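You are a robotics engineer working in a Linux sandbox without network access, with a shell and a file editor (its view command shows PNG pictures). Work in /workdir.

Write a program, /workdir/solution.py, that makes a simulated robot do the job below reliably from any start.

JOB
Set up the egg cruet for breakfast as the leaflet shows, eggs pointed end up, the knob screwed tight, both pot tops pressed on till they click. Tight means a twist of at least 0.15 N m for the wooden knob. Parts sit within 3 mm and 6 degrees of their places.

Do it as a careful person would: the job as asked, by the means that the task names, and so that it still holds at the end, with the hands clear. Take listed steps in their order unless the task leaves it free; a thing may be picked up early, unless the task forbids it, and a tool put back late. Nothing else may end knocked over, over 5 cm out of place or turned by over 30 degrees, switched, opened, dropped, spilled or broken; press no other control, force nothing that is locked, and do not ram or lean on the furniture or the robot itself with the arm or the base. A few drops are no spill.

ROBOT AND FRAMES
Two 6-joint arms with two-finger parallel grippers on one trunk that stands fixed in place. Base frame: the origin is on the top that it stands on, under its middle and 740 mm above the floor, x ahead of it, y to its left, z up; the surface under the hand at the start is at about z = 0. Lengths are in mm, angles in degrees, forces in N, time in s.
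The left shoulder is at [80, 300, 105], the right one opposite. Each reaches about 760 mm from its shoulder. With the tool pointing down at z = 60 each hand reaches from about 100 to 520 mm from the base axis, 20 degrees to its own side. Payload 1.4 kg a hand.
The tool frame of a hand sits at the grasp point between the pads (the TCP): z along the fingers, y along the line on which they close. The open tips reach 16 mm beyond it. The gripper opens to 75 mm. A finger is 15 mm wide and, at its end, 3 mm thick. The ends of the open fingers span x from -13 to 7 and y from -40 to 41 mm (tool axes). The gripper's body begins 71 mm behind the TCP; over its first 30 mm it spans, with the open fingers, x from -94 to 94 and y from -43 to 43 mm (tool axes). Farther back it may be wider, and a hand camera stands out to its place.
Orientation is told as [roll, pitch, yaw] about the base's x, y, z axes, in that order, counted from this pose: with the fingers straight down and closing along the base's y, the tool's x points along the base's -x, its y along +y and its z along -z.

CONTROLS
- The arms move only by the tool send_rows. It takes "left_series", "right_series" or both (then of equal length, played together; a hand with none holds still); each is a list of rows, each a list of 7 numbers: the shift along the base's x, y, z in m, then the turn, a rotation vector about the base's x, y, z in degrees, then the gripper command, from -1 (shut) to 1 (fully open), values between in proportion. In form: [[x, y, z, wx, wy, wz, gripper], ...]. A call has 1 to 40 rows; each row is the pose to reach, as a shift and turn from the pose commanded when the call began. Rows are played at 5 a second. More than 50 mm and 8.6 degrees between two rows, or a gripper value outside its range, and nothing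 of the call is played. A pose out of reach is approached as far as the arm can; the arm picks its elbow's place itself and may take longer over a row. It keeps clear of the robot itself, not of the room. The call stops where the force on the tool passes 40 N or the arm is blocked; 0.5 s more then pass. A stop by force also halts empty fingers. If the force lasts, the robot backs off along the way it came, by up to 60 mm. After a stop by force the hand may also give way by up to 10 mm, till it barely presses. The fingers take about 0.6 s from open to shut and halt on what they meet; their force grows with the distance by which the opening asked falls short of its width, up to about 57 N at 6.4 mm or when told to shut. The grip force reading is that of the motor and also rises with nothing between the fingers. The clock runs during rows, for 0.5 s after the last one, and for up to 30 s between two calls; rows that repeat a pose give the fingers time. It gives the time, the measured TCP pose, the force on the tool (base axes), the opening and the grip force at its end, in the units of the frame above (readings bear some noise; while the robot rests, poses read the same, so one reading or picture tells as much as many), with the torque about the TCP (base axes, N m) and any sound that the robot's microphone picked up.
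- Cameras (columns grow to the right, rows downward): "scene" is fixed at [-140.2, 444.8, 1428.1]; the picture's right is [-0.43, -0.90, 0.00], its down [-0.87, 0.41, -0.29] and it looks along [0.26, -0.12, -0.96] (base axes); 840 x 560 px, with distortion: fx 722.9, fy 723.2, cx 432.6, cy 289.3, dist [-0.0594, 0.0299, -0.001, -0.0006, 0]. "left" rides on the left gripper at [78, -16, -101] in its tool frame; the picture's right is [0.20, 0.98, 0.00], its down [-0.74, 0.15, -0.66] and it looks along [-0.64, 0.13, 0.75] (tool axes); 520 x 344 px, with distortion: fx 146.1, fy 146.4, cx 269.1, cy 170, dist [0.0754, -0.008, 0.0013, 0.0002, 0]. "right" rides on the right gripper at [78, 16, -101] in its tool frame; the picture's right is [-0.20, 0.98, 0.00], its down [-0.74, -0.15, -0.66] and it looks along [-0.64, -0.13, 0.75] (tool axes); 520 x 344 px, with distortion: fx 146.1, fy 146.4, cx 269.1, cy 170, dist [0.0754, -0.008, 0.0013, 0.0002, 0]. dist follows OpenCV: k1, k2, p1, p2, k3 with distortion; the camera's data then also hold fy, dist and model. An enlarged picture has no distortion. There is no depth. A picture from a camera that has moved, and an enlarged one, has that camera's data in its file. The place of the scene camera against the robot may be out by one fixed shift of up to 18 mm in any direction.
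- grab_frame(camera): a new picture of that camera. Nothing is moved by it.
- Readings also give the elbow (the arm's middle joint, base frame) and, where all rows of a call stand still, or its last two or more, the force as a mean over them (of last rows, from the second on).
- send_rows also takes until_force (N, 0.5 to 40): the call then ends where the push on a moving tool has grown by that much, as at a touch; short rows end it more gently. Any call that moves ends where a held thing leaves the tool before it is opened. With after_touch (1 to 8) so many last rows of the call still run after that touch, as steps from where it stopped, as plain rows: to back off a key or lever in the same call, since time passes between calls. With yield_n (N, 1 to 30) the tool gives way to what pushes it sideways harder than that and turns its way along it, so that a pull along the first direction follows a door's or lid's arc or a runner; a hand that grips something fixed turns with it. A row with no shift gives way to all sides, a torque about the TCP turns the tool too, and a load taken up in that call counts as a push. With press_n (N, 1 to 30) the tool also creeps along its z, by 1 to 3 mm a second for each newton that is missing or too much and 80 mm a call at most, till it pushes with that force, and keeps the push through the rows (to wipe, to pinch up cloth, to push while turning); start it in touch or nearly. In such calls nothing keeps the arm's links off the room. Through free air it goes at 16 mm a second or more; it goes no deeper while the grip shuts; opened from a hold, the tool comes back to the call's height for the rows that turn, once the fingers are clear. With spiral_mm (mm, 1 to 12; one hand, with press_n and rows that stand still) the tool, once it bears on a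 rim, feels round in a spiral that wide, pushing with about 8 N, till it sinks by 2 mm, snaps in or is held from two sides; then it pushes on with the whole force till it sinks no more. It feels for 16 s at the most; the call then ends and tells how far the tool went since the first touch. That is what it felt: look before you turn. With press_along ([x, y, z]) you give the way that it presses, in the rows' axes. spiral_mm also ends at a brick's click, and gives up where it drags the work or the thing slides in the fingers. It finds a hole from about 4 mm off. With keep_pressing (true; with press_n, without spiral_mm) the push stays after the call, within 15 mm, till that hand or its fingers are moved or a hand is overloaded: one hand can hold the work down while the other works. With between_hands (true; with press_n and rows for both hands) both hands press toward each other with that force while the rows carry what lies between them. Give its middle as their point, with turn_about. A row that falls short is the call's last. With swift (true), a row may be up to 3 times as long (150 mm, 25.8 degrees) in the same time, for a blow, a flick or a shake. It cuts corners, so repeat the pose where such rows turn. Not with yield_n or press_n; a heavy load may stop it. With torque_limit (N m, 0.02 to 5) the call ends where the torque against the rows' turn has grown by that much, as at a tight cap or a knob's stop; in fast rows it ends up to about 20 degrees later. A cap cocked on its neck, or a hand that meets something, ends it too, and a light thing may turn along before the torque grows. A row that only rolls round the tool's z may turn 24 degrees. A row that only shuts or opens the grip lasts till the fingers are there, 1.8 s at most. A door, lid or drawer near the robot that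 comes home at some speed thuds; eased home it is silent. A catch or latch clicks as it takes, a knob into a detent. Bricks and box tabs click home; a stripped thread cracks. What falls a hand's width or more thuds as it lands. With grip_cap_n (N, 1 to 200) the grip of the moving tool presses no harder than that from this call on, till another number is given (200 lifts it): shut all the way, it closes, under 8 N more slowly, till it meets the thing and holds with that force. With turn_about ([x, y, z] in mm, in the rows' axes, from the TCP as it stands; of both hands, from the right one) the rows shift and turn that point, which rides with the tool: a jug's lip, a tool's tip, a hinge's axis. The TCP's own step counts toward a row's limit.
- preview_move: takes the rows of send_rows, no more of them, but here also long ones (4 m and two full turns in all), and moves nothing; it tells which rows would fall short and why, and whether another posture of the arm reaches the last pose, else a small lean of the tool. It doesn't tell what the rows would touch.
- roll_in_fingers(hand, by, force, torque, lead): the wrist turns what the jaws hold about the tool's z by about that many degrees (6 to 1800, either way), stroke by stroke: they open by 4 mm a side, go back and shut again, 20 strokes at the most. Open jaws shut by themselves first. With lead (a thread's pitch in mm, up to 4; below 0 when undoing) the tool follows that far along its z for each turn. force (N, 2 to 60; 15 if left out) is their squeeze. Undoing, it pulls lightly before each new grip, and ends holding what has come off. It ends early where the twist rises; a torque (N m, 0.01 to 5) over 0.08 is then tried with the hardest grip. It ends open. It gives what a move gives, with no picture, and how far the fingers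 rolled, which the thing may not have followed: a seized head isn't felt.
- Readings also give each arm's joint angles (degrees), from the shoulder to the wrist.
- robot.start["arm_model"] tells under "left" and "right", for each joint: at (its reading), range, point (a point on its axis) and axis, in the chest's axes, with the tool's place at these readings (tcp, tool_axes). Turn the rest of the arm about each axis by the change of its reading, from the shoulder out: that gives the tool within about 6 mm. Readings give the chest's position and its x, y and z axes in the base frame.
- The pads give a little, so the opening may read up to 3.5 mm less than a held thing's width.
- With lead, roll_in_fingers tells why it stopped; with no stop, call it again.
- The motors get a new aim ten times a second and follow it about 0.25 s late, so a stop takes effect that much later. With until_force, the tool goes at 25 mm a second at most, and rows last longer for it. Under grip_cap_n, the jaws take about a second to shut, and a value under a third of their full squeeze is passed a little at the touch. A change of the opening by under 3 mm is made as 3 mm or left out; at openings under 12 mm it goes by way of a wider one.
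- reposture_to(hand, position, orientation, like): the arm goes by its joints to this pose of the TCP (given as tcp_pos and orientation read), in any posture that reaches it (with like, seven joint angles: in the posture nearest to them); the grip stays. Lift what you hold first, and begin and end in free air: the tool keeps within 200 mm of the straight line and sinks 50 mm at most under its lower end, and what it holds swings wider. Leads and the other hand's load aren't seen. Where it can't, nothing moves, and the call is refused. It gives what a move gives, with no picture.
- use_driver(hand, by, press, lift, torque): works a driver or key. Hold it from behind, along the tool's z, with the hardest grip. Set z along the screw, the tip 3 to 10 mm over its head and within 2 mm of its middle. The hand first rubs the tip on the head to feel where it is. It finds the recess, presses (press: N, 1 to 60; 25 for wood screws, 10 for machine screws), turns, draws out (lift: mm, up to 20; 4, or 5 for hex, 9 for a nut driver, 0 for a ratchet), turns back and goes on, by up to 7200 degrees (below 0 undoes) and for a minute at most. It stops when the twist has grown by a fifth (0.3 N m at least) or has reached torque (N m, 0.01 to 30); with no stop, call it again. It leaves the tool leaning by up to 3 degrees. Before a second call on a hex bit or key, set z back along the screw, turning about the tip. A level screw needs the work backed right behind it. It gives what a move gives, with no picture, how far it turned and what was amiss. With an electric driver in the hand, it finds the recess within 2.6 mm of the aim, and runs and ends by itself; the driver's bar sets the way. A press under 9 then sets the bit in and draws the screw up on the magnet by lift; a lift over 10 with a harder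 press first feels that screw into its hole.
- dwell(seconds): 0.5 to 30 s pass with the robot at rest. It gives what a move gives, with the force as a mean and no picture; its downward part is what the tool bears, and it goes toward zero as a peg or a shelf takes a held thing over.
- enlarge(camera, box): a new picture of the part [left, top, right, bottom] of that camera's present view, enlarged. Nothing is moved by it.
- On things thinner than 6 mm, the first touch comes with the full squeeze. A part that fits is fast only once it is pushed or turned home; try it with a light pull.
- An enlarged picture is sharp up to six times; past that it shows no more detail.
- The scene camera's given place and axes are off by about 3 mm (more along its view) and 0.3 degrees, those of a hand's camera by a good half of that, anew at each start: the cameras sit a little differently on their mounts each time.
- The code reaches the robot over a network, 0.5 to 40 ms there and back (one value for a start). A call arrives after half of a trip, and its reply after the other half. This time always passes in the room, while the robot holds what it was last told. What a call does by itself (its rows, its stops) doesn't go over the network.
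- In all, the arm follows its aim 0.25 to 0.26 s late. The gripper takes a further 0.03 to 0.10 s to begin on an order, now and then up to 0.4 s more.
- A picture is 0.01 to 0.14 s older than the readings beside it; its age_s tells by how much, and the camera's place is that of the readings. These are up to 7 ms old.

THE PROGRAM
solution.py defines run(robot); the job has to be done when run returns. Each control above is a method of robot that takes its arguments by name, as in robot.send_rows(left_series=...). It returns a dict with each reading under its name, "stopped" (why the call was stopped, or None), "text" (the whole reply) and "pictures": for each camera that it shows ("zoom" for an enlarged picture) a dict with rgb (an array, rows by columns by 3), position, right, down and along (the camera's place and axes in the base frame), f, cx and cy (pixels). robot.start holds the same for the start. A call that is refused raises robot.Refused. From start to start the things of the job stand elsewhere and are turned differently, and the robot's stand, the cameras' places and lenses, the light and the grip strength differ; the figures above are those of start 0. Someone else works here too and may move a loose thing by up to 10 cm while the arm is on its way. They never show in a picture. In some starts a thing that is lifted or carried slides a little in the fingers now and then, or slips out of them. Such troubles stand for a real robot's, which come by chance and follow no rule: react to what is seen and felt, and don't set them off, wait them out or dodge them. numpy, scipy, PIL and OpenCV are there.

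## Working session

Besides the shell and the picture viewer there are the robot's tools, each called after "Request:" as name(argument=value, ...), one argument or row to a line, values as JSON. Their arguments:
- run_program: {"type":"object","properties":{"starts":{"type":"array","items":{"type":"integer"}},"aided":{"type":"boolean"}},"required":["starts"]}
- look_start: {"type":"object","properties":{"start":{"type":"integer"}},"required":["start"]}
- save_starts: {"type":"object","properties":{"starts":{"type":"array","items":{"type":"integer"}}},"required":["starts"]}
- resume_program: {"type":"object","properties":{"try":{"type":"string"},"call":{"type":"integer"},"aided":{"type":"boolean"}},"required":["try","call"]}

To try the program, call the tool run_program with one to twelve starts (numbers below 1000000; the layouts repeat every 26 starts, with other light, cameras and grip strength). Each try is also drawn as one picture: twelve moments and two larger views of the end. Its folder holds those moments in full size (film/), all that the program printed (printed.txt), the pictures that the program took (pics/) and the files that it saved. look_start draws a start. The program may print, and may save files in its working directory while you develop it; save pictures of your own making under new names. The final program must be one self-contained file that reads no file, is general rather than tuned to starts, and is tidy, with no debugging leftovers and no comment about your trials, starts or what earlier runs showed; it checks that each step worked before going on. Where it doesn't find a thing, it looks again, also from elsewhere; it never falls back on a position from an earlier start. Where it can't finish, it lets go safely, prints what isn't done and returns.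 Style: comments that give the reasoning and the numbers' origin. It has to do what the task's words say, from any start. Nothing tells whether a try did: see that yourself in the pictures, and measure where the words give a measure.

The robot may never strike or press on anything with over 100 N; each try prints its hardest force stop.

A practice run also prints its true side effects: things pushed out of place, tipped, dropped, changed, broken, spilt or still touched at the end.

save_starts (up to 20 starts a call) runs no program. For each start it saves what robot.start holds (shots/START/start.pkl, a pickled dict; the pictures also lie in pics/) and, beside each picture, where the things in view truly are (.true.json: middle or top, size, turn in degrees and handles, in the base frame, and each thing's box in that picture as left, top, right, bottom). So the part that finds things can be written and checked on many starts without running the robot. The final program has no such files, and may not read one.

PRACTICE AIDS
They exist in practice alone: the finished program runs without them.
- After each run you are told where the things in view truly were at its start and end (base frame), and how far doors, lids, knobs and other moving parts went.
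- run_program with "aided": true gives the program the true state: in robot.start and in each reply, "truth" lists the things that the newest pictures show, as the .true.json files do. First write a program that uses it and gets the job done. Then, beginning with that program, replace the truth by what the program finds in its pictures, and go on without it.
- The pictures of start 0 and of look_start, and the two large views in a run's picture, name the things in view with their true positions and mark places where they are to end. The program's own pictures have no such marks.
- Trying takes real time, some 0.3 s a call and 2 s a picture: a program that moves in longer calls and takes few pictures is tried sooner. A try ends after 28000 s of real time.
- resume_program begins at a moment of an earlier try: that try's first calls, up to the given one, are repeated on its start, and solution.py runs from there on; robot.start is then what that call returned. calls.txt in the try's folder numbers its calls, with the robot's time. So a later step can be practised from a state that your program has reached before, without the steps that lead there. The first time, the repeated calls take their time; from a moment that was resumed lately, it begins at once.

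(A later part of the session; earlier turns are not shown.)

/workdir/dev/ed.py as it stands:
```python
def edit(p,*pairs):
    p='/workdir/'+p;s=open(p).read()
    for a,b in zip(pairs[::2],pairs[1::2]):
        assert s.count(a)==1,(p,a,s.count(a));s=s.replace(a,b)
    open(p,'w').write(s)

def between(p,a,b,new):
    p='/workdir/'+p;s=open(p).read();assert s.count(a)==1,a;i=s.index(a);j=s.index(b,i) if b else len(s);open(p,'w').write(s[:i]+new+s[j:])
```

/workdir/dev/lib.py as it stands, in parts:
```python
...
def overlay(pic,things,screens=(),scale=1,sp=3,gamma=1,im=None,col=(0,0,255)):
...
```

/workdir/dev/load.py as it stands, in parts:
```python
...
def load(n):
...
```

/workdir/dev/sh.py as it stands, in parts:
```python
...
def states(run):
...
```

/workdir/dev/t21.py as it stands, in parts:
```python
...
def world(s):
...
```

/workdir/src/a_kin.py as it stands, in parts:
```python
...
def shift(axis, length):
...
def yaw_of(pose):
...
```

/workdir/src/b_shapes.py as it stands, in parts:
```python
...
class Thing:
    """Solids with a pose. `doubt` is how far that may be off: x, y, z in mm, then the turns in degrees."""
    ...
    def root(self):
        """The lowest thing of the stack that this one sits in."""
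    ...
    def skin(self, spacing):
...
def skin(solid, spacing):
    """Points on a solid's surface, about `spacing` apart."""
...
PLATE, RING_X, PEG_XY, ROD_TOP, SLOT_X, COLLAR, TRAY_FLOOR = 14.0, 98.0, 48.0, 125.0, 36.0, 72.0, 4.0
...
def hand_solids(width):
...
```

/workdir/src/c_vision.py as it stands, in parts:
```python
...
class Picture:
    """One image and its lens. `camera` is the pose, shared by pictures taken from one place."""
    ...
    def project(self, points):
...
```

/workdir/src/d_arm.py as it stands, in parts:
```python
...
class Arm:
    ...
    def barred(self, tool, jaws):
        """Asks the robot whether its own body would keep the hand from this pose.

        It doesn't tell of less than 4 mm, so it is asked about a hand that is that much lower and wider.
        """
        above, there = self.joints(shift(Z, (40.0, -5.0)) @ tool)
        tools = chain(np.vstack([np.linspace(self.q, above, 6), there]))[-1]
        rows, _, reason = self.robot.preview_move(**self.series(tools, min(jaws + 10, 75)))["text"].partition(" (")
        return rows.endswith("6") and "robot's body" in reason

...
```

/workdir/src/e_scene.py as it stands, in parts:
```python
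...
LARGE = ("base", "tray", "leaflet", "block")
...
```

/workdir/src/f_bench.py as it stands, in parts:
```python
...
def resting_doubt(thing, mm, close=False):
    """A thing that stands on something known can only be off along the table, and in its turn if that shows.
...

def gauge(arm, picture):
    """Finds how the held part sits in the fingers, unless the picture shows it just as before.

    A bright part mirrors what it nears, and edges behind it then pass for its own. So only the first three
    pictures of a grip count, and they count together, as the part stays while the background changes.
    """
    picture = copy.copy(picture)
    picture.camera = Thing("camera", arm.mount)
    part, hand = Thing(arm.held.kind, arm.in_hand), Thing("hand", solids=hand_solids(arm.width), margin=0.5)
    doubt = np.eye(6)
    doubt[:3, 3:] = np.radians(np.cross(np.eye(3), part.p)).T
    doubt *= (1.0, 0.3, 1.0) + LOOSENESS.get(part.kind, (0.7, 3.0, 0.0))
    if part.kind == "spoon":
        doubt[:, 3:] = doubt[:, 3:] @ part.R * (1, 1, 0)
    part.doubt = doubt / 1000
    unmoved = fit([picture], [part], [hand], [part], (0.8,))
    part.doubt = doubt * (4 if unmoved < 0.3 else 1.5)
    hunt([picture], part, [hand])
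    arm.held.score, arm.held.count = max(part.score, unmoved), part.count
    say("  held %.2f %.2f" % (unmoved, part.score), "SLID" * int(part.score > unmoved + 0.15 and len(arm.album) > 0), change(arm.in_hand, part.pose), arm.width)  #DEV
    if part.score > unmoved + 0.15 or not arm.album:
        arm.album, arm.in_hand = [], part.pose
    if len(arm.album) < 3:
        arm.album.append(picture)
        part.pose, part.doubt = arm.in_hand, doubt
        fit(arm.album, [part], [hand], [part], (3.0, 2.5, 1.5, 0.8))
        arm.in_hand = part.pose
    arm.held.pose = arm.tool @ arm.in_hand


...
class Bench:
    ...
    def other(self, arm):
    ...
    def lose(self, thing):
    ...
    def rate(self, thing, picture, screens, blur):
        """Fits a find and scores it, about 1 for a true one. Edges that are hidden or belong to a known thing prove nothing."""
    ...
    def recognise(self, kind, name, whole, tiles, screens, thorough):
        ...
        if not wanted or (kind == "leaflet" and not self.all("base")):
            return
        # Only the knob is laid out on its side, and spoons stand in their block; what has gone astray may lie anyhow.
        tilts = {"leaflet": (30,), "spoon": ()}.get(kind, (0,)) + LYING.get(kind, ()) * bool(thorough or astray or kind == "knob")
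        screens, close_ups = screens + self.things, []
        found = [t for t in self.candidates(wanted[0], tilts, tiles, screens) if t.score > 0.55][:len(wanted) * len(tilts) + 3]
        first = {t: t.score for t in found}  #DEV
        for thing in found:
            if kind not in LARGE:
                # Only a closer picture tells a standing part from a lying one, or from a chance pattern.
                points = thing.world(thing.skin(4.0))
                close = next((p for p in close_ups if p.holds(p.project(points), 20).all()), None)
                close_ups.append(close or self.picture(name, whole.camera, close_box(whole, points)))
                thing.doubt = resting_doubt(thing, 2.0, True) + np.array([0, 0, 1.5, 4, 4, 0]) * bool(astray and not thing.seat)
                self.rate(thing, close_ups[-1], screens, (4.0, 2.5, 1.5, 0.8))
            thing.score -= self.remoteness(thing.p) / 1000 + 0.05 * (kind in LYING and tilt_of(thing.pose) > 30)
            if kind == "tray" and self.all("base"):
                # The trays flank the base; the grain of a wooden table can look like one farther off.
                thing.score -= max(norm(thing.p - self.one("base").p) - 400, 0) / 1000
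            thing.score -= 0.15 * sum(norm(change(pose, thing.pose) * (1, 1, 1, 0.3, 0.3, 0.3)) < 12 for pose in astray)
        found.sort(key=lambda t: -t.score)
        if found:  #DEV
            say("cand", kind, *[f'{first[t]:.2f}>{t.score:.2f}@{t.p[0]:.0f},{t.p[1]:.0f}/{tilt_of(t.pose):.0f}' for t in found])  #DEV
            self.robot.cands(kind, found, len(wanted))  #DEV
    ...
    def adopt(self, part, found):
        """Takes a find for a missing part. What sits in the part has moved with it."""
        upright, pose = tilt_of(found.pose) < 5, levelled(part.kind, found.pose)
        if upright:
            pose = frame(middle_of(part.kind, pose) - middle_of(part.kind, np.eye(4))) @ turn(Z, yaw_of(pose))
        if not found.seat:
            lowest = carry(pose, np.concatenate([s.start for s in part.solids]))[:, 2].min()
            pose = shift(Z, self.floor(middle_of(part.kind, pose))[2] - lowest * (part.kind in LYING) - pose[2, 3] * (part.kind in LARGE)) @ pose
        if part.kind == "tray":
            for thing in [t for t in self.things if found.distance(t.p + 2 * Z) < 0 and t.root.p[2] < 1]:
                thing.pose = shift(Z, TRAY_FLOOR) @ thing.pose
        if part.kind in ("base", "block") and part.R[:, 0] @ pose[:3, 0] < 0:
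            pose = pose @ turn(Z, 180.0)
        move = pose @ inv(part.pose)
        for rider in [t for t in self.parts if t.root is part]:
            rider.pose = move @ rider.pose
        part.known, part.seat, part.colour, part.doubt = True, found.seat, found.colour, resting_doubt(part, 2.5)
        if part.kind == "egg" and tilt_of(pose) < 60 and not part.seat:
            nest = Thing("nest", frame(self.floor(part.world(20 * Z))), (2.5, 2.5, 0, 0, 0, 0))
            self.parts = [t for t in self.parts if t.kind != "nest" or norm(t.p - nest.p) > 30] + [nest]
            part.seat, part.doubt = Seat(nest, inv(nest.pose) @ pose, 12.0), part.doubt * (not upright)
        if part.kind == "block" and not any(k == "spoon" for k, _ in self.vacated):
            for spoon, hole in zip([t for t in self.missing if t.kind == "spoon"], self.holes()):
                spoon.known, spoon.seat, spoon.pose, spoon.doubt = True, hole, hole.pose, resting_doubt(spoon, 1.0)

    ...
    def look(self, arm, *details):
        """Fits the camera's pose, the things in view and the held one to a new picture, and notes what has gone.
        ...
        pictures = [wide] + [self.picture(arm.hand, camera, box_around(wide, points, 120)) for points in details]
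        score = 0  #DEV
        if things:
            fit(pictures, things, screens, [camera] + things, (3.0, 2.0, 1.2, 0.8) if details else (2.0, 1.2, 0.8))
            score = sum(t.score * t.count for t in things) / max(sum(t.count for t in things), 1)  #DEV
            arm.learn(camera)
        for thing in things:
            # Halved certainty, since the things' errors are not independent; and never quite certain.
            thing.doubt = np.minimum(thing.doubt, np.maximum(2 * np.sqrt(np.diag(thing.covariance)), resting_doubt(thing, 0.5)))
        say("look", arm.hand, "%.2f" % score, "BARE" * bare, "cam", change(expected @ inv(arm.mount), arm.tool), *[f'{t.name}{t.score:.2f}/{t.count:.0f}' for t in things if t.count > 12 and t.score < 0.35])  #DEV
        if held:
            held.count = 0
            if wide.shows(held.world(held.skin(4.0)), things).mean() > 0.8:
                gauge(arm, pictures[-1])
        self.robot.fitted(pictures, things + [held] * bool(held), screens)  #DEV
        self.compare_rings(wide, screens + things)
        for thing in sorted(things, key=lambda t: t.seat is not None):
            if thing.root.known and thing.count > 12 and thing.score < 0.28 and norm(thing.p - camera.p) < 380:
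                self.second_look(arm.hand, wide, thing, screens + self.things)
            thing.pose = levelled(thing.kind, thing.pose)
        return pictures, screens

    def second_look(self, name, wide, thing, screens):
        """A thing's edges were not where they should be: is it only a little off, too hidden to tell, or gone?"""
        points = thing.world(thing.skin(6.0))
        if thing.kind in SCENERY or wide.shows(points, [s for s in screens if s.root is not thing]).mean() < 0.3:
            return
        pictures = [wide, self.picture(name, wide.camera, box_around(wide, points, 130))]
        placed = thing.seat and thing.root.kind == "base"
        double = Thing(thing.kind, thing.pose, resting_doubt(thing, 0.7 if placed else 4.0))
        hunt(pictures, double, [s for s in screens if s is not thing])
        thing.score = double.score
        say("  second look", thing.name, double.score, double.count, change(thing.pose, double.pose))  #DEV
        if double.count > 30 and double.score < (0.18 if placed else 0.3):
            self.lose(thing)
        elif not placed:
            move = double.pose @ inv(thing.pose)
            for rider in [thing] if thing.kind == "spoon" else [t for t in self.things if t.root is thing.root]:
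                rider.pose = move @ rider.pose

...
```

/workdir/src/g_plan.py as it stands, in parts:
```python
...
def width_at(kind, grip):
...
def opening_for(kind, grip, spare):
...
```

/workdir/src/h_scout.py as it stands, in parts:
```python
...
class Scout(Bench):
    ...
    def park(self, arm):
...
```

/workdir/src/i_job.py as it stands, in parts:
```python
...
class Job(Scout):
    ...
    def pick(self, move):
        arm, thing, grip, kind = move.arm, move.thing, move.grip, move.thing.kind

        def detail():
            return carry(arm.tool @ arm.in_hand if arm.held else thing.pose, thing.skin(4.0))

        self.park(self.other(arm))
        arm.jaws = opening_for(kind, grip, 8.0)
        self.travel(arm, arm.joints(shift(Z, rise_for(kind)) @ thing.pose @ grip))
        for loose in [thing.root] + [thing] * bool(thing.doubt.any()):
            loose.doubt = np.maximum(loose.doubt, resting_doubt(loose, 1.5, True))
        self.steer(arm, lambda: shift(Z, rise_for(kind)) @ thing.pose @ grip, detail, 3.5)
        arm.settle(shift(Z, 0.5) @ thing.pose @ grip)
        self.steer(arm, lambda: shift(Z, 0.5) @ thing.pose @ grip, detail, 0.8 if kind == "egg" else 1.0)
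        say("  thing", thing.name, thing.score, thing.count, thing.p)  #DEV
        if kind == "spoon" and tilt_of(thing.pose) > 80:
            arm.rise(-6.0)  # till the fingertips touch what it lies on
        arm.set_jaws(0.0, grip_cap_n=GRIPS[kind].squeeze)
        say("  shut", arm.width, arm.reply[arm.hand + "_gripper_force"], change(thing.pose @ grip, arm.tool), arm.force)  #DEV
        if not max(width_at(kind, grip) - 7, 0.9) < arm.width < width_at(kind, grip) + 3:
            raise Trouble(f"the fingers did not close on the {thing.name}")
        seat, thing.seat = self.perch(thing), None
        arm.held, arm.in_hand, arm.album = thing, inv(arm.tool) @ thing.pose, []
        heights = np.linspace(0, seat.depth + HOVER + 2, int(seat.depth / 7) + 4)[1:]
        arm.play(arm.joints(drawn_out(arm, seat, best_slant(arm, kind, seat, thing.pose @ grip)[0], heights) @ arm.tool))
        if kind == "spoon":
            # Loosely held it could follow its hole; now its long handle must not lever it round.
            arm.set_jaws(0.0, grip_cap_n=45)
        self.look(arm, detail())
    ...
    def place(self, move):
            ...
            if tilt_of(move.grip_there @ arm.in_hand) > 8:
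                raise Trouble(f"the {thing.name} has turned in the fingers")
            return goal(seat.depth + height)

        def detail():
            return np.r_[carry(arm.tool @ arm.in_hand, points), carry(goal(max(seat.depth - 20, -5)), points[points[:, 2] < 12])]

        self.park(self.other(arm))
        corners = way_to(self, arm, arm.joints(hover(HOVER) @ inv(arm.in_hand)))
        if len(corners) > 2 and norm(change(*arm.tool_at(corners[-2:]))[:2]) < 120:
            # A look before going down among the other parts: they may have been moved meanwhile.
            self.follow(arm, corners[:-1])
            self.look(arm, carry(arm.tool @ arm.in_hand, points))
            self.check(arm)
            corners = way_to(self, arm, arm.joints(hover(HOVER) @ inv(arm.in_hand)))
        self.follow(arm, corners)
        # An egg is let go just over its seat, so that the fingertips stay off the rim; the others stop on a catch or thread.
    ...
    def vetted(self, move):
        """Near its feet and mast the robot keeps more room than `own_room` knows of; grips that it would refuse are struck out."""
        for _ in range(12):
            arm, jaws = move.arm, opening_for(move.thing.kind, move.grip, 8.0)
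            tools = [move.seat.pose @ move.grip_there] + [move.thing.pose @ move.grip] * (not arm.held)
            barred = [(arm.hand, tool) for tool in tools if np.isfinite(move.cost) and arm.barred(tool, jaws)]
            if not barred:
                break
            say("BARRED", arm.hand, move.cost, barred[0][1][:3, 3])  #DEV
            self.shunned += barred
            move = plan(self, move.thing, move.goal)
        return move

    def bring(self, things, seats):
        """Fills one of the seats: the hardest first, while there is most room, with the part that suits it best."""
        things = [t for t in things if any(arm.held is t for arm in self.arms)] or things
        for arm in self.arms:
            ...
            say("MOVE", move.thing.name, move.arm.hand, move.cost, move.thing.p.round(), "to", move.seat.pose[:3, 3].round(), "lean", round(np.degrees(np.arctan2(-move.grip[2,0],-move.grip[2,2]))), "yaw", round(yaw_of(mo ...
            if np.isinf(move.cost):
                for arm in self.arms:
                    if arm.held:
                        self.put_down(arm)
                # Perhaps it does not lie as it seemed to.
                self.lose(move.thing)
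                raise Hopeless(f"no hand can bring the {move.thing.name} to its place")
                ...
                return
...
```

View /workdir/dev/v/a.png

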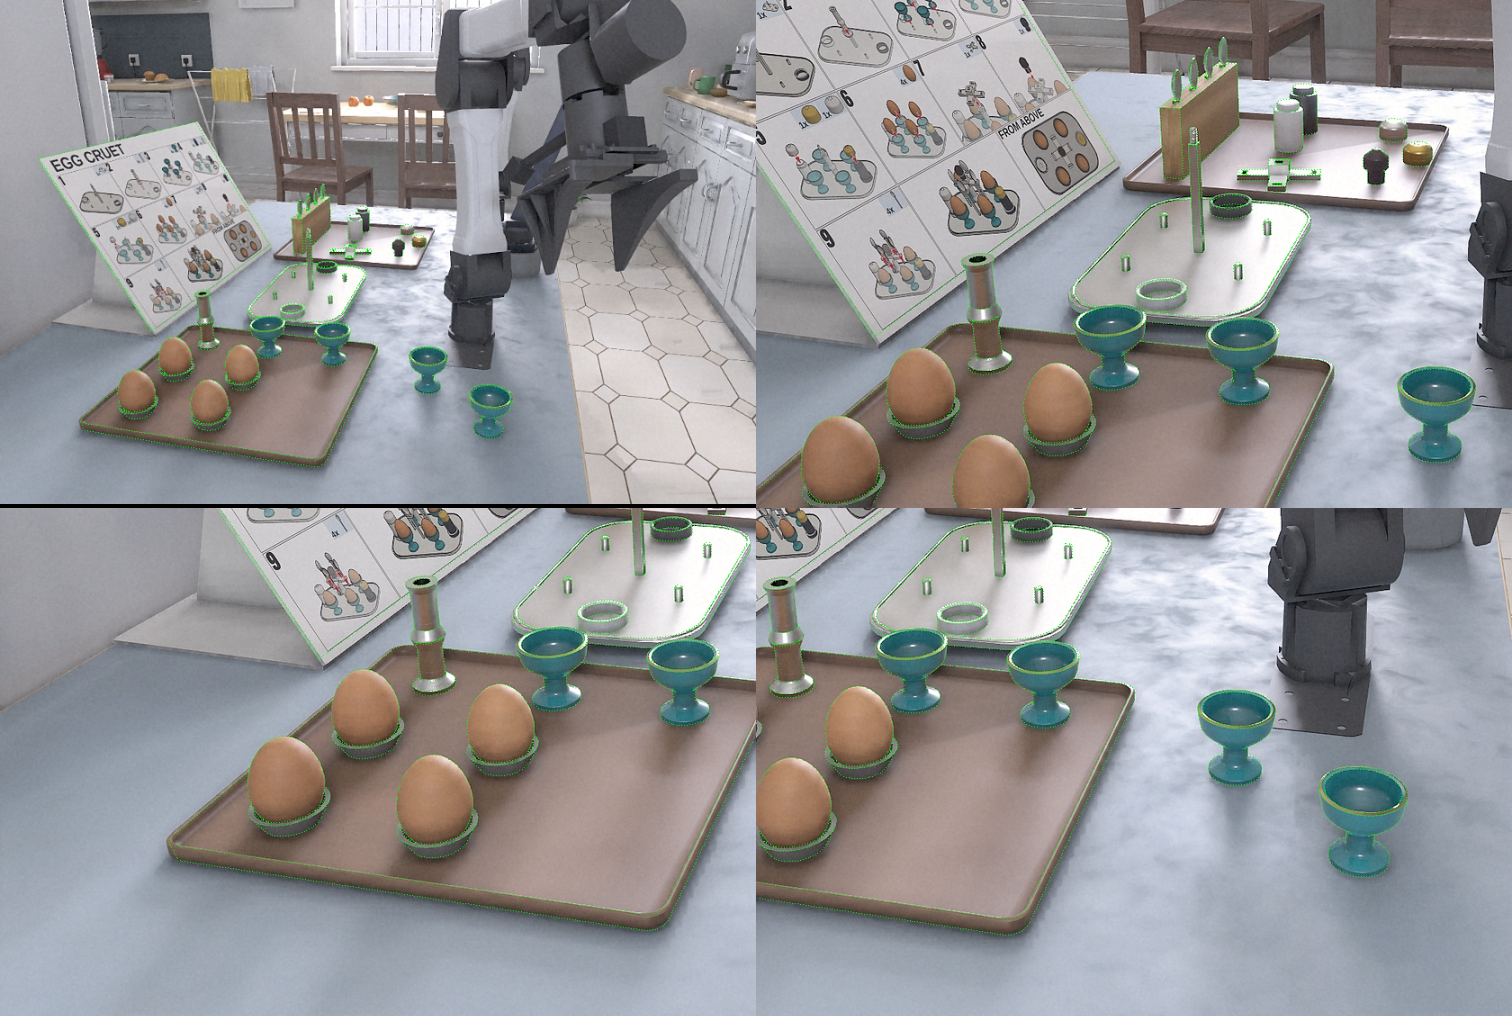

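```bash
cd /workdir && export OMP_NUM_THREADS=1; grep -B4 -A6 "LOST gold" runs/034_start220/say.txt | cut -c1-200;  grep "second look spoon\|LOST\|cand spoon\|cand block\|MOVE spoon" runs/034_start221/say.txt | cut -c1-200; grep -B7 -A5 "TROUBLE" runs/034_start223/say.txt | cut -c1-150; cat > dev/t44.py <<'E'
exec(open('/workdir/dev/replay.py').read())
ims=[]
for run,n in (('34_220',848),('34_221',346)):
    L,P=load(run);F=[s for s in states(run) if s[1]=='fitted' and s[0]<n][-1];_,_,(k,cam,hand),T=F;c=Thing('camera',cam);T=[Thing(t[0],t[1]) for t in T]
    for p in (P[F[0]-k+1],P[n]): ims.append(overlay(Picture(p,c),T,[Thing('hand',hand,solids=hand_solids(p['read'][p['cam']+'_width']),margin=.5)],sp=3,gamma=.75,col=(0,255,0)))
out(ims,2,1.2)
sc=collections.defaultdict(list)
for r in (215,217,218,219,220,222,223,224):
    for s in states('34_%d'%r):
        if s[1]=='fitted':
            for t in s[3]:
                if t[4]>30 and norm(t[1][:3,3]-s[2][1][:3,3])<380: sc[t[2]].append(t[3])
for k,v in sc.items(): print(k,len(v),np.percentile(v,(1,5,20,50)))
E
python dev/t44.py
```

```text
844 MOVE spoon left 26.15 [440.  -5.   8.] to [352. 245.  30.] lean 35 yaw 0 RELAY
844 travel left 3 [-44.  28.  71.  57.  22.  38.]
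847 look left 0.53  cam [ 1.28  1.21 -0.31  0.15  0.35 -0.54] base0.32/191 leaflet0.18/227 cup0.25/66 egg0.16/28 pepper0.06/19 gold0.12/43
848   second look gold 0.12 198.0 [ 0.49  0.29 -0.    0.    0.   -0.  ]
848 LOST gold [388.17 114.81  60.  ] 0.12 43.0
848 TROUBLE the gold is not where it was
850 look left 0.45  cam [ 0.28 -0.91  0.83  0.2   0.02 -0.82] base0.32/108 cup0.23/91 egg0.15/29 pepper0.07/51
853 cand top 0.78>0.66@399,162/96 0.64>0.52@459,20/88
853 travel left 2 [115. -14.  96.  73.  -0.   0.]
855 travel right 2 [-75. -14.  96.  73.   0.   0.]
862 recheck base0.69 tray0.51 tray0.75 leaflet0.77 block0.22 nest0.41 nest0.63 nest0.42 nest0.54
5 cand block 1.06>1.06@430,-80/0
346   second look spoon 0.29 135.0 [ 2.19 -9.52 -0.    0.    0.    0.  ]
346 LOST spoon [ 432.45 -107.53    8.  ] 0.29 32.0
392 cand spoon 0.97>0.82@433,-109/0
409   second look spoon 0.35 134.0 [ 1.12 -6.87  0.    0.    0.   -0.  ]
428   second look spoon 0.59 207.0 [-0.04  5.15  0.    0.    0.    0.  ]
945 MOVE spoon right 21.75 [ 432. -156.    8.] to [354. 160.  30.] lean 50 yaw 0 RELAY
996 MOVE spoon left 10.75 [355. 160.  30.] to [394. 191.  30.] lean 15 yaw 180 
1042 MOVE spoon left 15.77 [437.  -5.   8.] to [322. 199.  30.] lean 40 yaw 0 RELAY
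1089 MOVE spoon left 5.99 [323. 200.  30.] to [363. 232.  30.] lean 15 yaw 0 
1125 MOVE spoon right 3.21 [ 440. -103.    8.] to [354. 162.  30.] lean 50 yaw 0 
1179 MOVE spoon left 2.89 [438. -56.   8.] to [321. 200.  30.] lean 50 yaw 0 
911   sink -0.86 0.04 [ 0.2 -0.4  1.5] [ 0.79  0.99  0.    0.21 -0.11 -0.2 ]
915 look right 0.59  cam [ 0.   -1.08 -0.27  0.   -0.32 -0.04] egg0.18/59 egg0.33/119 spoon0.26/17
915   PLACED spoon 0.57 331.0 [ 0.3  0.3 -0.6] 0.3 0.0
915   double 0.0
917 MOVE spoon left 8.69 [ 242. -148.   30.] to [ 278. -113.   30.] lean 55 yaw 0 
917 travel right 3 [-55. -14.  96.  73.  -0.   0.]
918 travel left 3 [-82.  42.  46.  76.  53.  76.]
920 TROUBLE the left hand did not get where it was sent
922 MOVE spoon right 27.54 [ 444. -491.    8.] to [ 314. -150.   30.] lean 35 yaw -90 RELAY
922 travel left 2 [ 55. -14.  96.  73.   0.  -0.]
924 travel right 3 [-19.  26.  71.  67. -33. -61.]
927 look right 0.76  cam [ 0.24  1.53 -0.56  0.34  0.19 -0.02]
927   steer [-0.72 -0.12  3.56  0.24 -0.1  -0.31]
base 1516 [0.37 0.43 0.5  0.54]
tray 1455 [0.51 0.58 0.67 0.78]
cup 4100 [0.32 0.4  0.48 0.57]
column 1253 [0.22 0.26 0.32 0.4 ]
leaflet 1244 [0.31 0.46 0.61 0.79]
egg 3073 [0.22 0.34 0.51 0.66]
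nest 1192 [0.36 0.48 0.6  0.69]
block 535 [0.53 0.61 0.69 0.76]
gallery 1154 [0.42 0.48 0.54 0.59]
pepper 303 [0.3  0.35 0.44 0.54]
salt 358 [0.22 0.24 0.55 0.66]
spoon 1350 [0.35 0.43 0.5  0.57]
silver 558 [0.34 0.44 0.5  0.63]
knob 818 [0.3  0.38 0.54 0.65]
gold 416 [0.37 0.46 0.58 0.69]
```

View /workdir/dev/v/a.png

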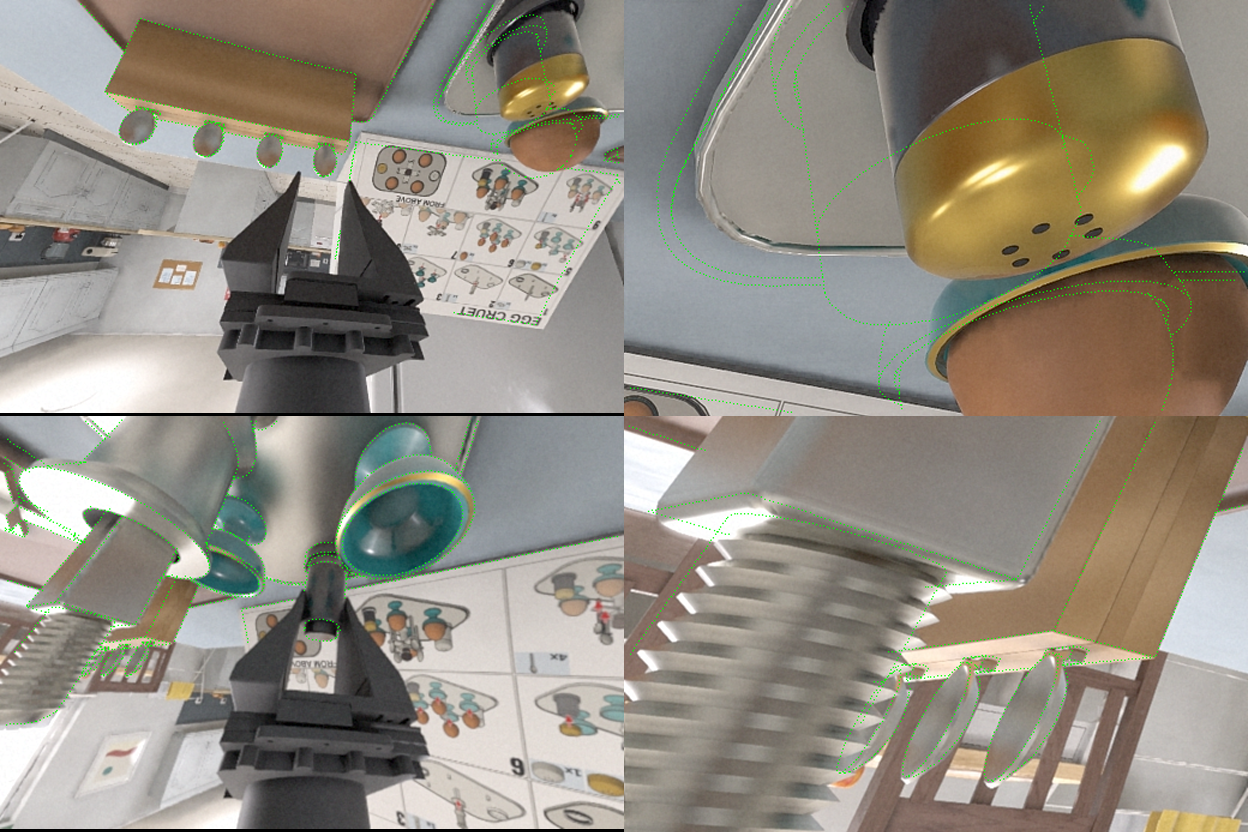

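```bash
cd /workdir && export OMP_NUM_THREADS=1; grep "cand block\|cand tray\|cand base\|errors" runs/034_start220/say.txt | cut -c1-200; awk '$1>=862' runs/034_start220/say.txt | grep -v "steer\|held\|sink\|travel" | cut -c1-180 | head -24; cat > dev/t45.py <<'E'
exec(open('/workdir/dev/replay.py').read())
run='34_220';L,P=load(run)
sc=[p for p in P.values() if p['cam']=='scene' and L[p['call']][1]=='grab_frame']
out([sc[0]['rgb'][:,:,::-1].copy(),sc[-1]['rgb'][:,:,::-1].copy()],2,.9)
last=None
for s in states(run):
    if s[1]=='fitted':
        v=np.array([np.r_[t[1][:2,3],yaw_of(t[1])] for t in s[3] if t[0] in('block','base','leaflet','tray')]).ravel()
        if last is None or len(v)!=len(last) or np.abs(v-last).max()>2: print(s[0],v.round(1));last=v
E
python dev/t45.py
```

```text
5 cand base 0.98>0.98@345,219/0
5 cand tray 1.49>1.49@335,-71/0 1.30>1.30@336,509/0 0.90>0.90@312,-45/0 0.67>0.67@315,528/0
5 cand block 1.09>1.09@439,-71/0
39 errors True [ -8.84 -11.95  -0.4   -0.22   0.37   0.07   0.27  -0.05  -0.86  -1.68   0.04  -1.38  -0.13  -0.06   0.06  -0.06   0.02   0.01]
49 errors True [-5.54 -9.42  2.66 -0.44  0.3   0.06  0.25  0.15 -0.79 -0.83 -0.75 -0.6   0.16  0.11 -0.08 -0.03  0.12 -0.  ]
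862 recheck base0.69 tray0.51 tray0.75 leaflet0.77 block0.22 nest0.41 nest0.63 nest0.42 nest0.54
867 cand top 0.76>1.15@385,116/0 0.70>0.52@438,589/94 0.63>0.44@444,585/3 0.63>0.43@91,205/94 0.59>0.43@498,-189/88 0.69>0.41@343,502/82
867 missing []
869 MOVE spoon left 25.6 [442.  -6.   8.] to [352. 244.  30.] lean 40 yaw 0 RELAY
874 look left 0.58  cam [ 0.96 -0.95 -0.52  0.14  0.39 -1.47] base0.31/119 cup0.33/49 egg0.10/21 pepper0.11/25 gold0.29/35
877 look left 0.63  cam [ 2.18  0.1  -0.11 -0.17 -0.24 -0.01] cup0.21/20 egg0.21/23 pepper0.06/21
880 look left 0.64  cam [ 1.02 -0.34 -0.03 -0.    0.04  0.  ] egg0.16/22 pepper0.08/25
880   thing spoon 0.69 174.0 [445.64  -7.49   8.  ]
881   shut 21.4 17.3 [-0.02 -0.38 -2.1   0.   -0.24 -0.07] [ 1.7 -1.1  1.1]
885 look left 0.60  cam [ 1.31 -0.12  0.36  0.07 -0.52  0.02]
885   lifted 21.2 tilt 0.49 [-1.9  1.5 -2.4]
889 look left 0.45  cam [ 3.8  -0.64 -0.12  0.39 -1.28  0.73] block0.18/137 spoon0.18/37 spoon0.17/40 spoon0.21/20
892 look left 0.57  cam [ 6.96 -1.38  0.41  0.44  0.07  0.74] block0.27/62 spoon0.07/14
895 look left 0.60  cam [ 0.78  1.91  0.2   0.07  0.17 -0.3 ]
898 look left 0.65  cam [ 0.64  0.35 -0.22 -0.08  0.07 -0.24] spoon0.19/17
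901 look left 0.65  cam [ 0.03 -0.16  0.   -0.    0.06 -0.13] spoon0.30/13
911 look left 0.61  cam [ 0.17  0.16  0.02 -0.08 -0.17 -0.1 ]
911   PLACED spoon 0.56 398.0 [-1.23  1.15  0.3 ] 0.05 0.0
911   double 0.0
913 MOVE spoon left 14.42 [348. 246.  30.] to [392. 220.  30.] lean 55 yaw 90 
917 look left 0.58  cam [ 3.64  0.99  0.09 -0.08  0.13  0.39] column0.26/156
920 look left 0.55  cam [ 0.09 -0.04  0.05 -0.05  0.06  0.19] leaflet0.19/163 egg0.17/69 column0.31/243
923 look left 0.55  cam [-0.   -0.05  0.11 -0.   -0.03 -0.03] leaflet0.19/163 egg0.15/71 column0.31/244
923   thing spoon 0.54 206.0 [344.99 246.49  30.  ]
33 [349.2 210.7 -76.1 335.8 -80.6   0.4 335.  498.9  -0.6 511.9 257.8   0.3 441.3 -79.6   0.1]
45 [349.4 212.2 -76.2 336.  -81.6  -0.2 335.7 499.   -0.3 510.1 259.9   0.4 441.8 -81.7   0.2]
47 [349.3 211.2 -76.4 335.7 -80.5   0.  334.8 496.9  -0.5 512.5 260.6   0.3 440.6 -80.7   0.3]
87 [347.9 210.6 -76.6 336.2 -80.1  -0.  336.  499.8  -0.7 513.6 260.7   0.3 441.4 -80.9   0.1]
103 [348.9 209.7 -76.2 335.9 -81.1  -0.1 336.9 499.    0.1 514.5 263.6   0.1 440.7 -81.6   0. ]
180 [348.2 210.7 -75.9 335.9 -81.8  -0.1 336.6 499.1  -0.2 516.6 261.8   0.  441.4 -81.5  -0.2]
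251 [348.7 210.  -76.4 334.8 -80.8   0.2 335.  498.8  -0.3 519.5 264.6   0.2 439.9 -80.   -0. ]
254 [348.8 210.2 -76.  335.5 -81.    0.1 336.  500.2   0.1 516.9 263.1  -0.1 441.4 -81.    0.1]
267 [348.8 210.8 -76.  336.1 -80.6   0.  336.1 500.6  -0.  516.  261.    0.2 441.8 -80.9   0.1]
316 [347.9 211.  -76.2 336.5 -80.3   0.1 336.1 499.5  -0.2 518.2 260.3   0.3 440.7 -80.5   0.3]
361 [349.5 209.9 -76.1 335.5 -80.3  -0.2 336.6 498.4  -0.5 515.6 261.9   0.3 441.3 -80.1  -0.1]
393 [348.  209.8 -76.6 336.8 -80.4  -0.3 336.1 499.1  -0.1 517.6 262.6   0.7 440.4 -80.7   0.1]
403 [348.6 209.7 -76.3 334.7 -80.3  -0.3 336.  499.   -0.1 518.8 263.5   1.4 439.6 -81.   -0.1]
406 [349.5 209.7 -75.9 334.8 -80.8  -0.5 336.  499.   -0.1 515.8 263.3   0.7 441.1 -81.8  -0.5]
467 [348.7 210.1 -76.1 336.3 -81.6  -0.4 336.1 498.4   0.5 513.4 262.3   0.6 441.9 -82.2   0. ]
490 [348.4 209.5 -75.8 335.7 -81.7  -0.  335.3 497.8   0.1 515.5 262.6   0.5 441.4 -81.8  -0.1]
514 [349.1 210.  -76.2 335.6 -81.7   0.  336.3 498.9  -0.  517.3 260.5   0.1 441.5 -81.8  -0.1]
552 [348.5 209.7 -76.2 335.9 -80.9   0.1 337.  499.7   0.5 517.7 258.4   0.7 441.1 -80.3   0.3]
563 [347.2 210.6 -75.4 335.5 -81.3   0.3 336.8 499.4   0.4 520.6 257.3   0.9 441.6 -80.3   0.4]
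585 [346.1 210.4 -75.5 336.6 -81.2   0.2 336.8 499.4   0.4 523.2 256.7   1.7 440.5 -80.1   0.7]
599 [347.5 210.2 -76.1 334.9 -80.2   0.2 335.  498.9   0.3 526.  257.6   1.5 440.  -80.5   0.4]
647 [348.4 209.5 -75.9 335.9 -81.2   0.1 334.7 497.9   0.2 524.  259.7   0.1 440.7 -80.2   0.1]
657 [350.4 209.2 -75.8 335.9 -81.2   0.1 334.5 498.6   0.4 523.5 259.7  -0.1 440.7 -80.2   0.1]
690 [352.4 209.4 -75.5 335.9 -81.2   0.1 335.2 498.8   0.6 525.6 259.4   0.2 440.7 -80.2   0.1]
719 [354.6 209.6 -75.3 335.9 -81.2   0.1 336.1 498.9   1.  527.3 259.4   0.4 440.7 -80.2   0.1]
748 [356.6 209.6 -75.  335.9 -81.2   0.1 336.9 498.8   1.3 529.2 259.4   0.6 440.7 -80.2   0.1]
784 [358.8 209.7 -74.8 335.9 -81.2   0.1 337.7 498.8   1.5 531.2 259.4   0.9 440.7 -80.2   0.1]
820 [361.  209.9 -74.5 335.9 -81.2   0.1 338.6 498.9   1.8 533.2 259.5   1.2 440.7 -80.2   0.1]
874 [362.  208.  -74.1 336.6 -80.3  -0.9 338.9 498.6   1.7 533.1 261.8   1.5 440.2 -82.1  -1.5]
880 [359.7 208.6 -74.9 338.1 -79.8  -1.5 338.9 498.6   1.7 533.6 261.4   1.4 442.9 -82.8  -1.4]
885 [359.6 208.6 -75.  338.8 -79.3  -1.4 338.9 498.6   1.7 532.3 259.6   1.1 445.8 -82.2  -1.6]
892 [356.6 210.1 -74.9 339.9 -79.6  -0.9 338.9 498.6   1.7 532.4 258.    0.6 448.5 -81.8  -2.4]
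895 [356.  210.7 -75.5 342.8 -80.4  -0.5 338.9 498.6   1.7 531.6 256.8   0.3 448.8 -81.9  -1.4]
911 [356.5 211.2 -75.9 343.3 -80.3   0.3 338.9 498.6   1.7 532.3 254.2   0.1 449.  -80.9  -0. ]
917 [353.  210.9 -76.  343.3 -80.3   0.3 338.5 499.6   1.  534.2 253.8   0.1 449.  -80.9  -0. ]
938 [354.  211.2 -75.2 344.5 -80.2   0.6 337.9 499.7   0.4 530.9 252.9  -0.  449.5 -80.    0.6]
966 [354.7 211.  -75.2 345.4 -79.8   0.3 337.9 499.7   0.4 531.  251.    0.1 451.7 -80.7   0.4]
972 [354.7 211.  -75.2 345.9 -80.3  -0.2 337.9 499.7   0.4 530.1 251.8  -0.1 454.6 -80.7  -1.1]
987 [355.  210.4 -75.5 346.7 -80.5  -0.5 338.5 500.    0.7 527.7 252.8  -0.  455.3 -82.4  -1.8]
1021 [354.7 211.1 -75.4 347.1 -80.   -0.3 338.1 499.9   0.8 526.2 253.7   0.4 449.9 -80.6  -0.5]
1024 [355.9 209.9 -75.4 347.1 -78.9  -0.2 338.1 499.9   0.8 525.5 253.5   0.1 447.7 -79.1  -0.4]
1035 [357.7 209.5 -75.4 347.1 -78.8  -1.5 338.1 499.9   0.8 524.3 258.6  -0.6 446.2 -81.8  -0.9]
1042 [356.8 210.6 -75.7 346.7 -80.3  -0.1 338.1 499.9   0.8 523.3 256.5  -0.8 449.3 -80.1   0.3]
1067 [358.  210.9 -75.9 345.5 -79.9   0.7 338.1 499.9   0.8 522.7 253.7  -0.1 450.3 -78.7   0.6]
1076 [357.8 210.9 -76.  343.4 -79.4   0.5 338.1 499.9   0.8 523.6 254.2   0.2 449.9 -78.3   0.3]
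1087 [357.8 210.9 -76.  342.5 -79.8   0.  338.1 499.9   0.8 523.4 257.3   0.2 450.1 -81.6  -0.5]
1090 [356.5 210.4 -76.1 342.5 -79.8   0.  336.1 499.5   0.4 523.7 258.2   0.4 450.1 -81.5  -0.6]
1096 [354.9 210.  -75.7 342.5 -79.8   0.  337.9 498.9   0.5 521.8 259.2   0.8 449.3 -79.2  -0.4]
```

View /workdir/dev/v/a.png

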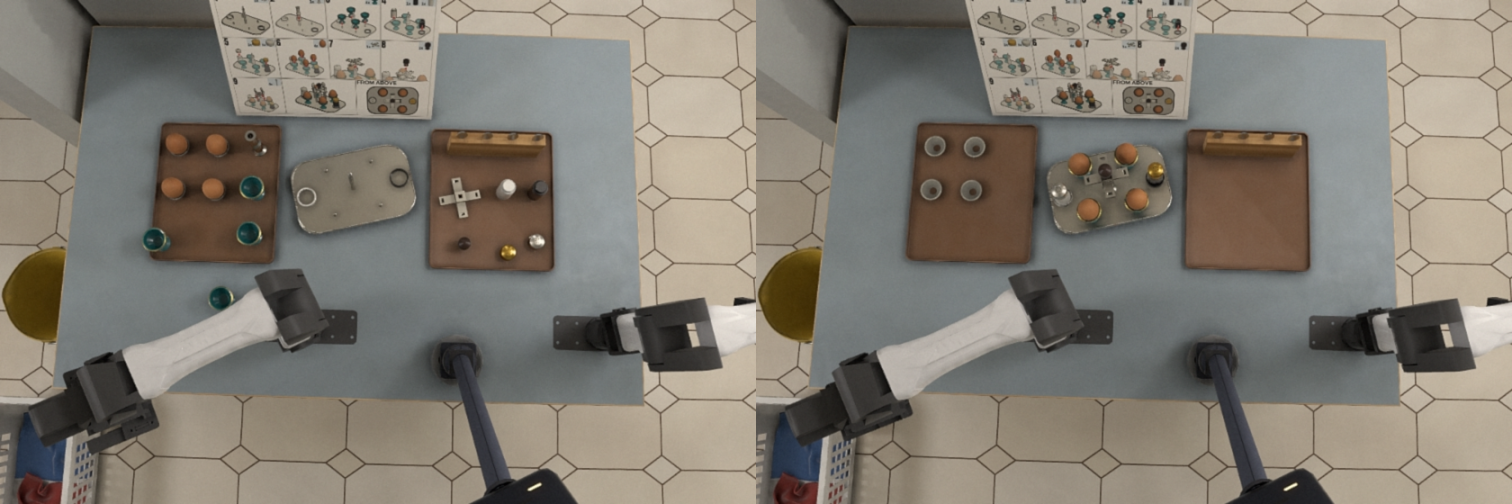

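```bash
cd /workdir && export OMP_NUM_THREADS=1 && python - <<'E'
exec(open('dev/ed.py').read())
edit('src/f_bench.py',
'''            thing.doubt = np.minimum(thing.doubt, np.maximum(2 * np.sqrt(np.diag(thing.covariance)), resting_doubt(thing, 0.5)))
''','''            thing.doubt = np.minimum(thing.doubt, np.maximum(2 * np.sqrt(np.diag(thing.covariance)), resting_doubt(thing, 0.5)))
            if thing.kind == "base" and thing.count > 100:
                # But the base becomes the fixed point, or camera and things would creep off together, look by look.
                thing.doubt[:2] *= 0.7
''',
'''thing.score < 0.28 and norm''','''thing.score < least_score(thing) and norm''',
'''        placed = thing.seat and thing.root.kind == "base"
''','''        placed = thing.seat and thing.root.kind in LARGE
''',
'''double.score < (0.18 if placed else 0.3):''','''double.score < (0.18 if placed else least_score(thing)):''',
'''for rider in [thing] if thing.kind == "spoon" else [t for t in self.things if t.root is thing.root]:''','''for rider in [t for t in self.things if t.root is thing.root]:''',
'''def gauge(arm, picture):''','''def least_score(thing):
    """The share of its edges that a thing shows if it is where it should be. The block's long ones still fit when it has slid."""
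    return 0.45 if thing.kind == "block" else 0.29


def gauge(arm, picture):''',
'''                thing.pose = shift(Z, TRAY_FLOOR) @ thing.pose
''','''                thing.pose, thing.root.doubt = shift(Z, TRAY_FLOOR) @ thing.pose, resting_doubt(thing.root, 2.5)
''',
'''            if kind not in LARGE:
                # Only a closer picture tells a standing part from a lying one, or from a chance pattern.
                points = thing.world(thing.skin(4.0))
''','''            points = thing.world(thing.skin(4.0))
            if kind not in LARGE or thing.score < 0.9 and np.ptp(whole.project(points), axis=0).min() < 90:
                # Only a closer picture tells a standing part from a lying one, or from a chance pattern.
''',
'''                self.rate(thing, close_ups[-1], screens, (4.0, 2.5, 1.5, 0.8))
''','''                thing.doubt[2] += 6.0 * (kind in LARGE)
                self.rate(thing, close_ups[-1], screens, (4.0, 2.5, 1.5, 0.8))
''')
edit('src/i_job.py',
'''        if not max(width_at(kind, grip) - 7, 0.9) < arm.width < width_at(kind, grip) + 3:
''','''        if arm.width < 1.0:
            self.lose(thing)
        if not max(width_at(kind, grip) - 7, 1.0) <= arm.width < width_at(kind, grip) + 3:
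''')
import sys;sys.path.insert(0,'dev')
from load import *
L,P=load('34_223')
for n in (919,920): print(L[n][3]['text'][:500])
E
cat dev/m_survey.py; python - <<'E'
import json,glob
for f in sorted(glob.glob('/workdir/shots/*/pics/000_scene.json'),key=lambda f:int(f.split('/')[3])):
    p=json.load(open(f))['position']
    if p[2]<800: print(f.split('/')[3],p,end='; ')
E
```

```text
t: 1181.3
left_tcp_pos: [390.1, 50.5, 255.1]
left_orientation: [-13.1, -46.4, 31.2]
left_force: [-1.5, 4.4, -4.8]
left_wrist_torque: [0.01, 0.07, -0.1]
left_width: 36.1
left_gripper_force: 0.1
left_joint angles: [48.0, 15.1, 0.0, 64.2, 72.9, 130.5, 63.1]
left_elbow: [119.2, 233.9, 360.0]
right_tcp_pos: [204.5, -504.4, 221.4]
right_orientation: [0.0, -25.0, -54.9]
right_force: [0.7, 0.1, -1.0]
right_wrist_torque: [-0.01, -0.01, -0.03]
right_width: 34.0
right_gripper_force: 0.1
right_joint angles:
t: 1184.5
left_tcp_pos: [186.6, -172.0, 247.0]
left_orientation: [-38.5, -50.3, 31.0]
left_force: [1.0, 10.0, -6.7]
left_wrist_torque: [-0.11, -0.06, 0.04]
left_width: 36.1
left_gripper_force: 0.0
left_joint angles: [88.4, 30.9, 0.0, 49.9, 73.0, 146.2, 86.6]
left_elbow: [64.0, 145.1, 332.2]
left hand out of reach, approached as far as the arm can: row 12 (row 12: the arm would meet the other arm; short by 11.0 mm and 2.0 degrees)
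right_tcp_pos: [204.6, -504.4, 221.4]
right_orientation: [0.0, -25
def run(robot):
    import traceback,resource
    robot=Rec(robot);job=Job(robot)
    try:
        for arm in job.arms: arm.play(rows_along([arm.q, posture(arm.q[0], norm(chain(arm.q)[-1][:2, 3]), 200.0)]))
        job.survey()
    except Exception: say(traceback.format_exc());print('CRASH')
    robot.state(job,'bring','end');say('cpu',_time.process_time(),resource.getrusage(0).ru_maxrss//1024,'MB')
8 [-194.3, -519.9, 783.1]; 1028 [-123.3, 1110.3, 331.9]; 1035 [-354.8, 734.3, 378.5]; 1056 [-47.5, 620.7, 793.6]; 
```

```bash
cd /workdir && export OMP_NUM_THREADS=1 && python - <<'E'
exec(open('dev/ed.py').read())
edit('src/d_arm.py','''whether its own body would keep''','''whether its body or other arm would keep''','''"robot's body" in reason''','''"would meet" in reason''')
edit('src/i_job.py','''            tools = [move.seat.pose @ move.grip_there] + [move.thing.pose @ move.grip] * (not arm.held)
            barred = [(arm.hand, tool) for tool in tools if np.isfinite(move.cost) and arm.barred(tool, jaws)]
''','''            if np.isinf(move.cost):
                break
            self.park(self.other(arm))
            tools = [move.seat.pose @ move.grip_there] + [move.thing.pose @ move.grip] * (not arm.held)
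            barred = [(arm.hand, tool) for tool in tools if arm.barred(tool, jaws)]
''',
'''        self.park(self.other(arm))
        arm.jaws = opening_for(kind, grip, 8.0)
''','''        arm.jaws = opening_for(kind, grip, 8.0)
''',
'''        self.park(self.other(arm))
        corners = way_to''','''        corners = way_to''')
E
python dev/build.py m_survey.py
```

```text
2143 lines
```

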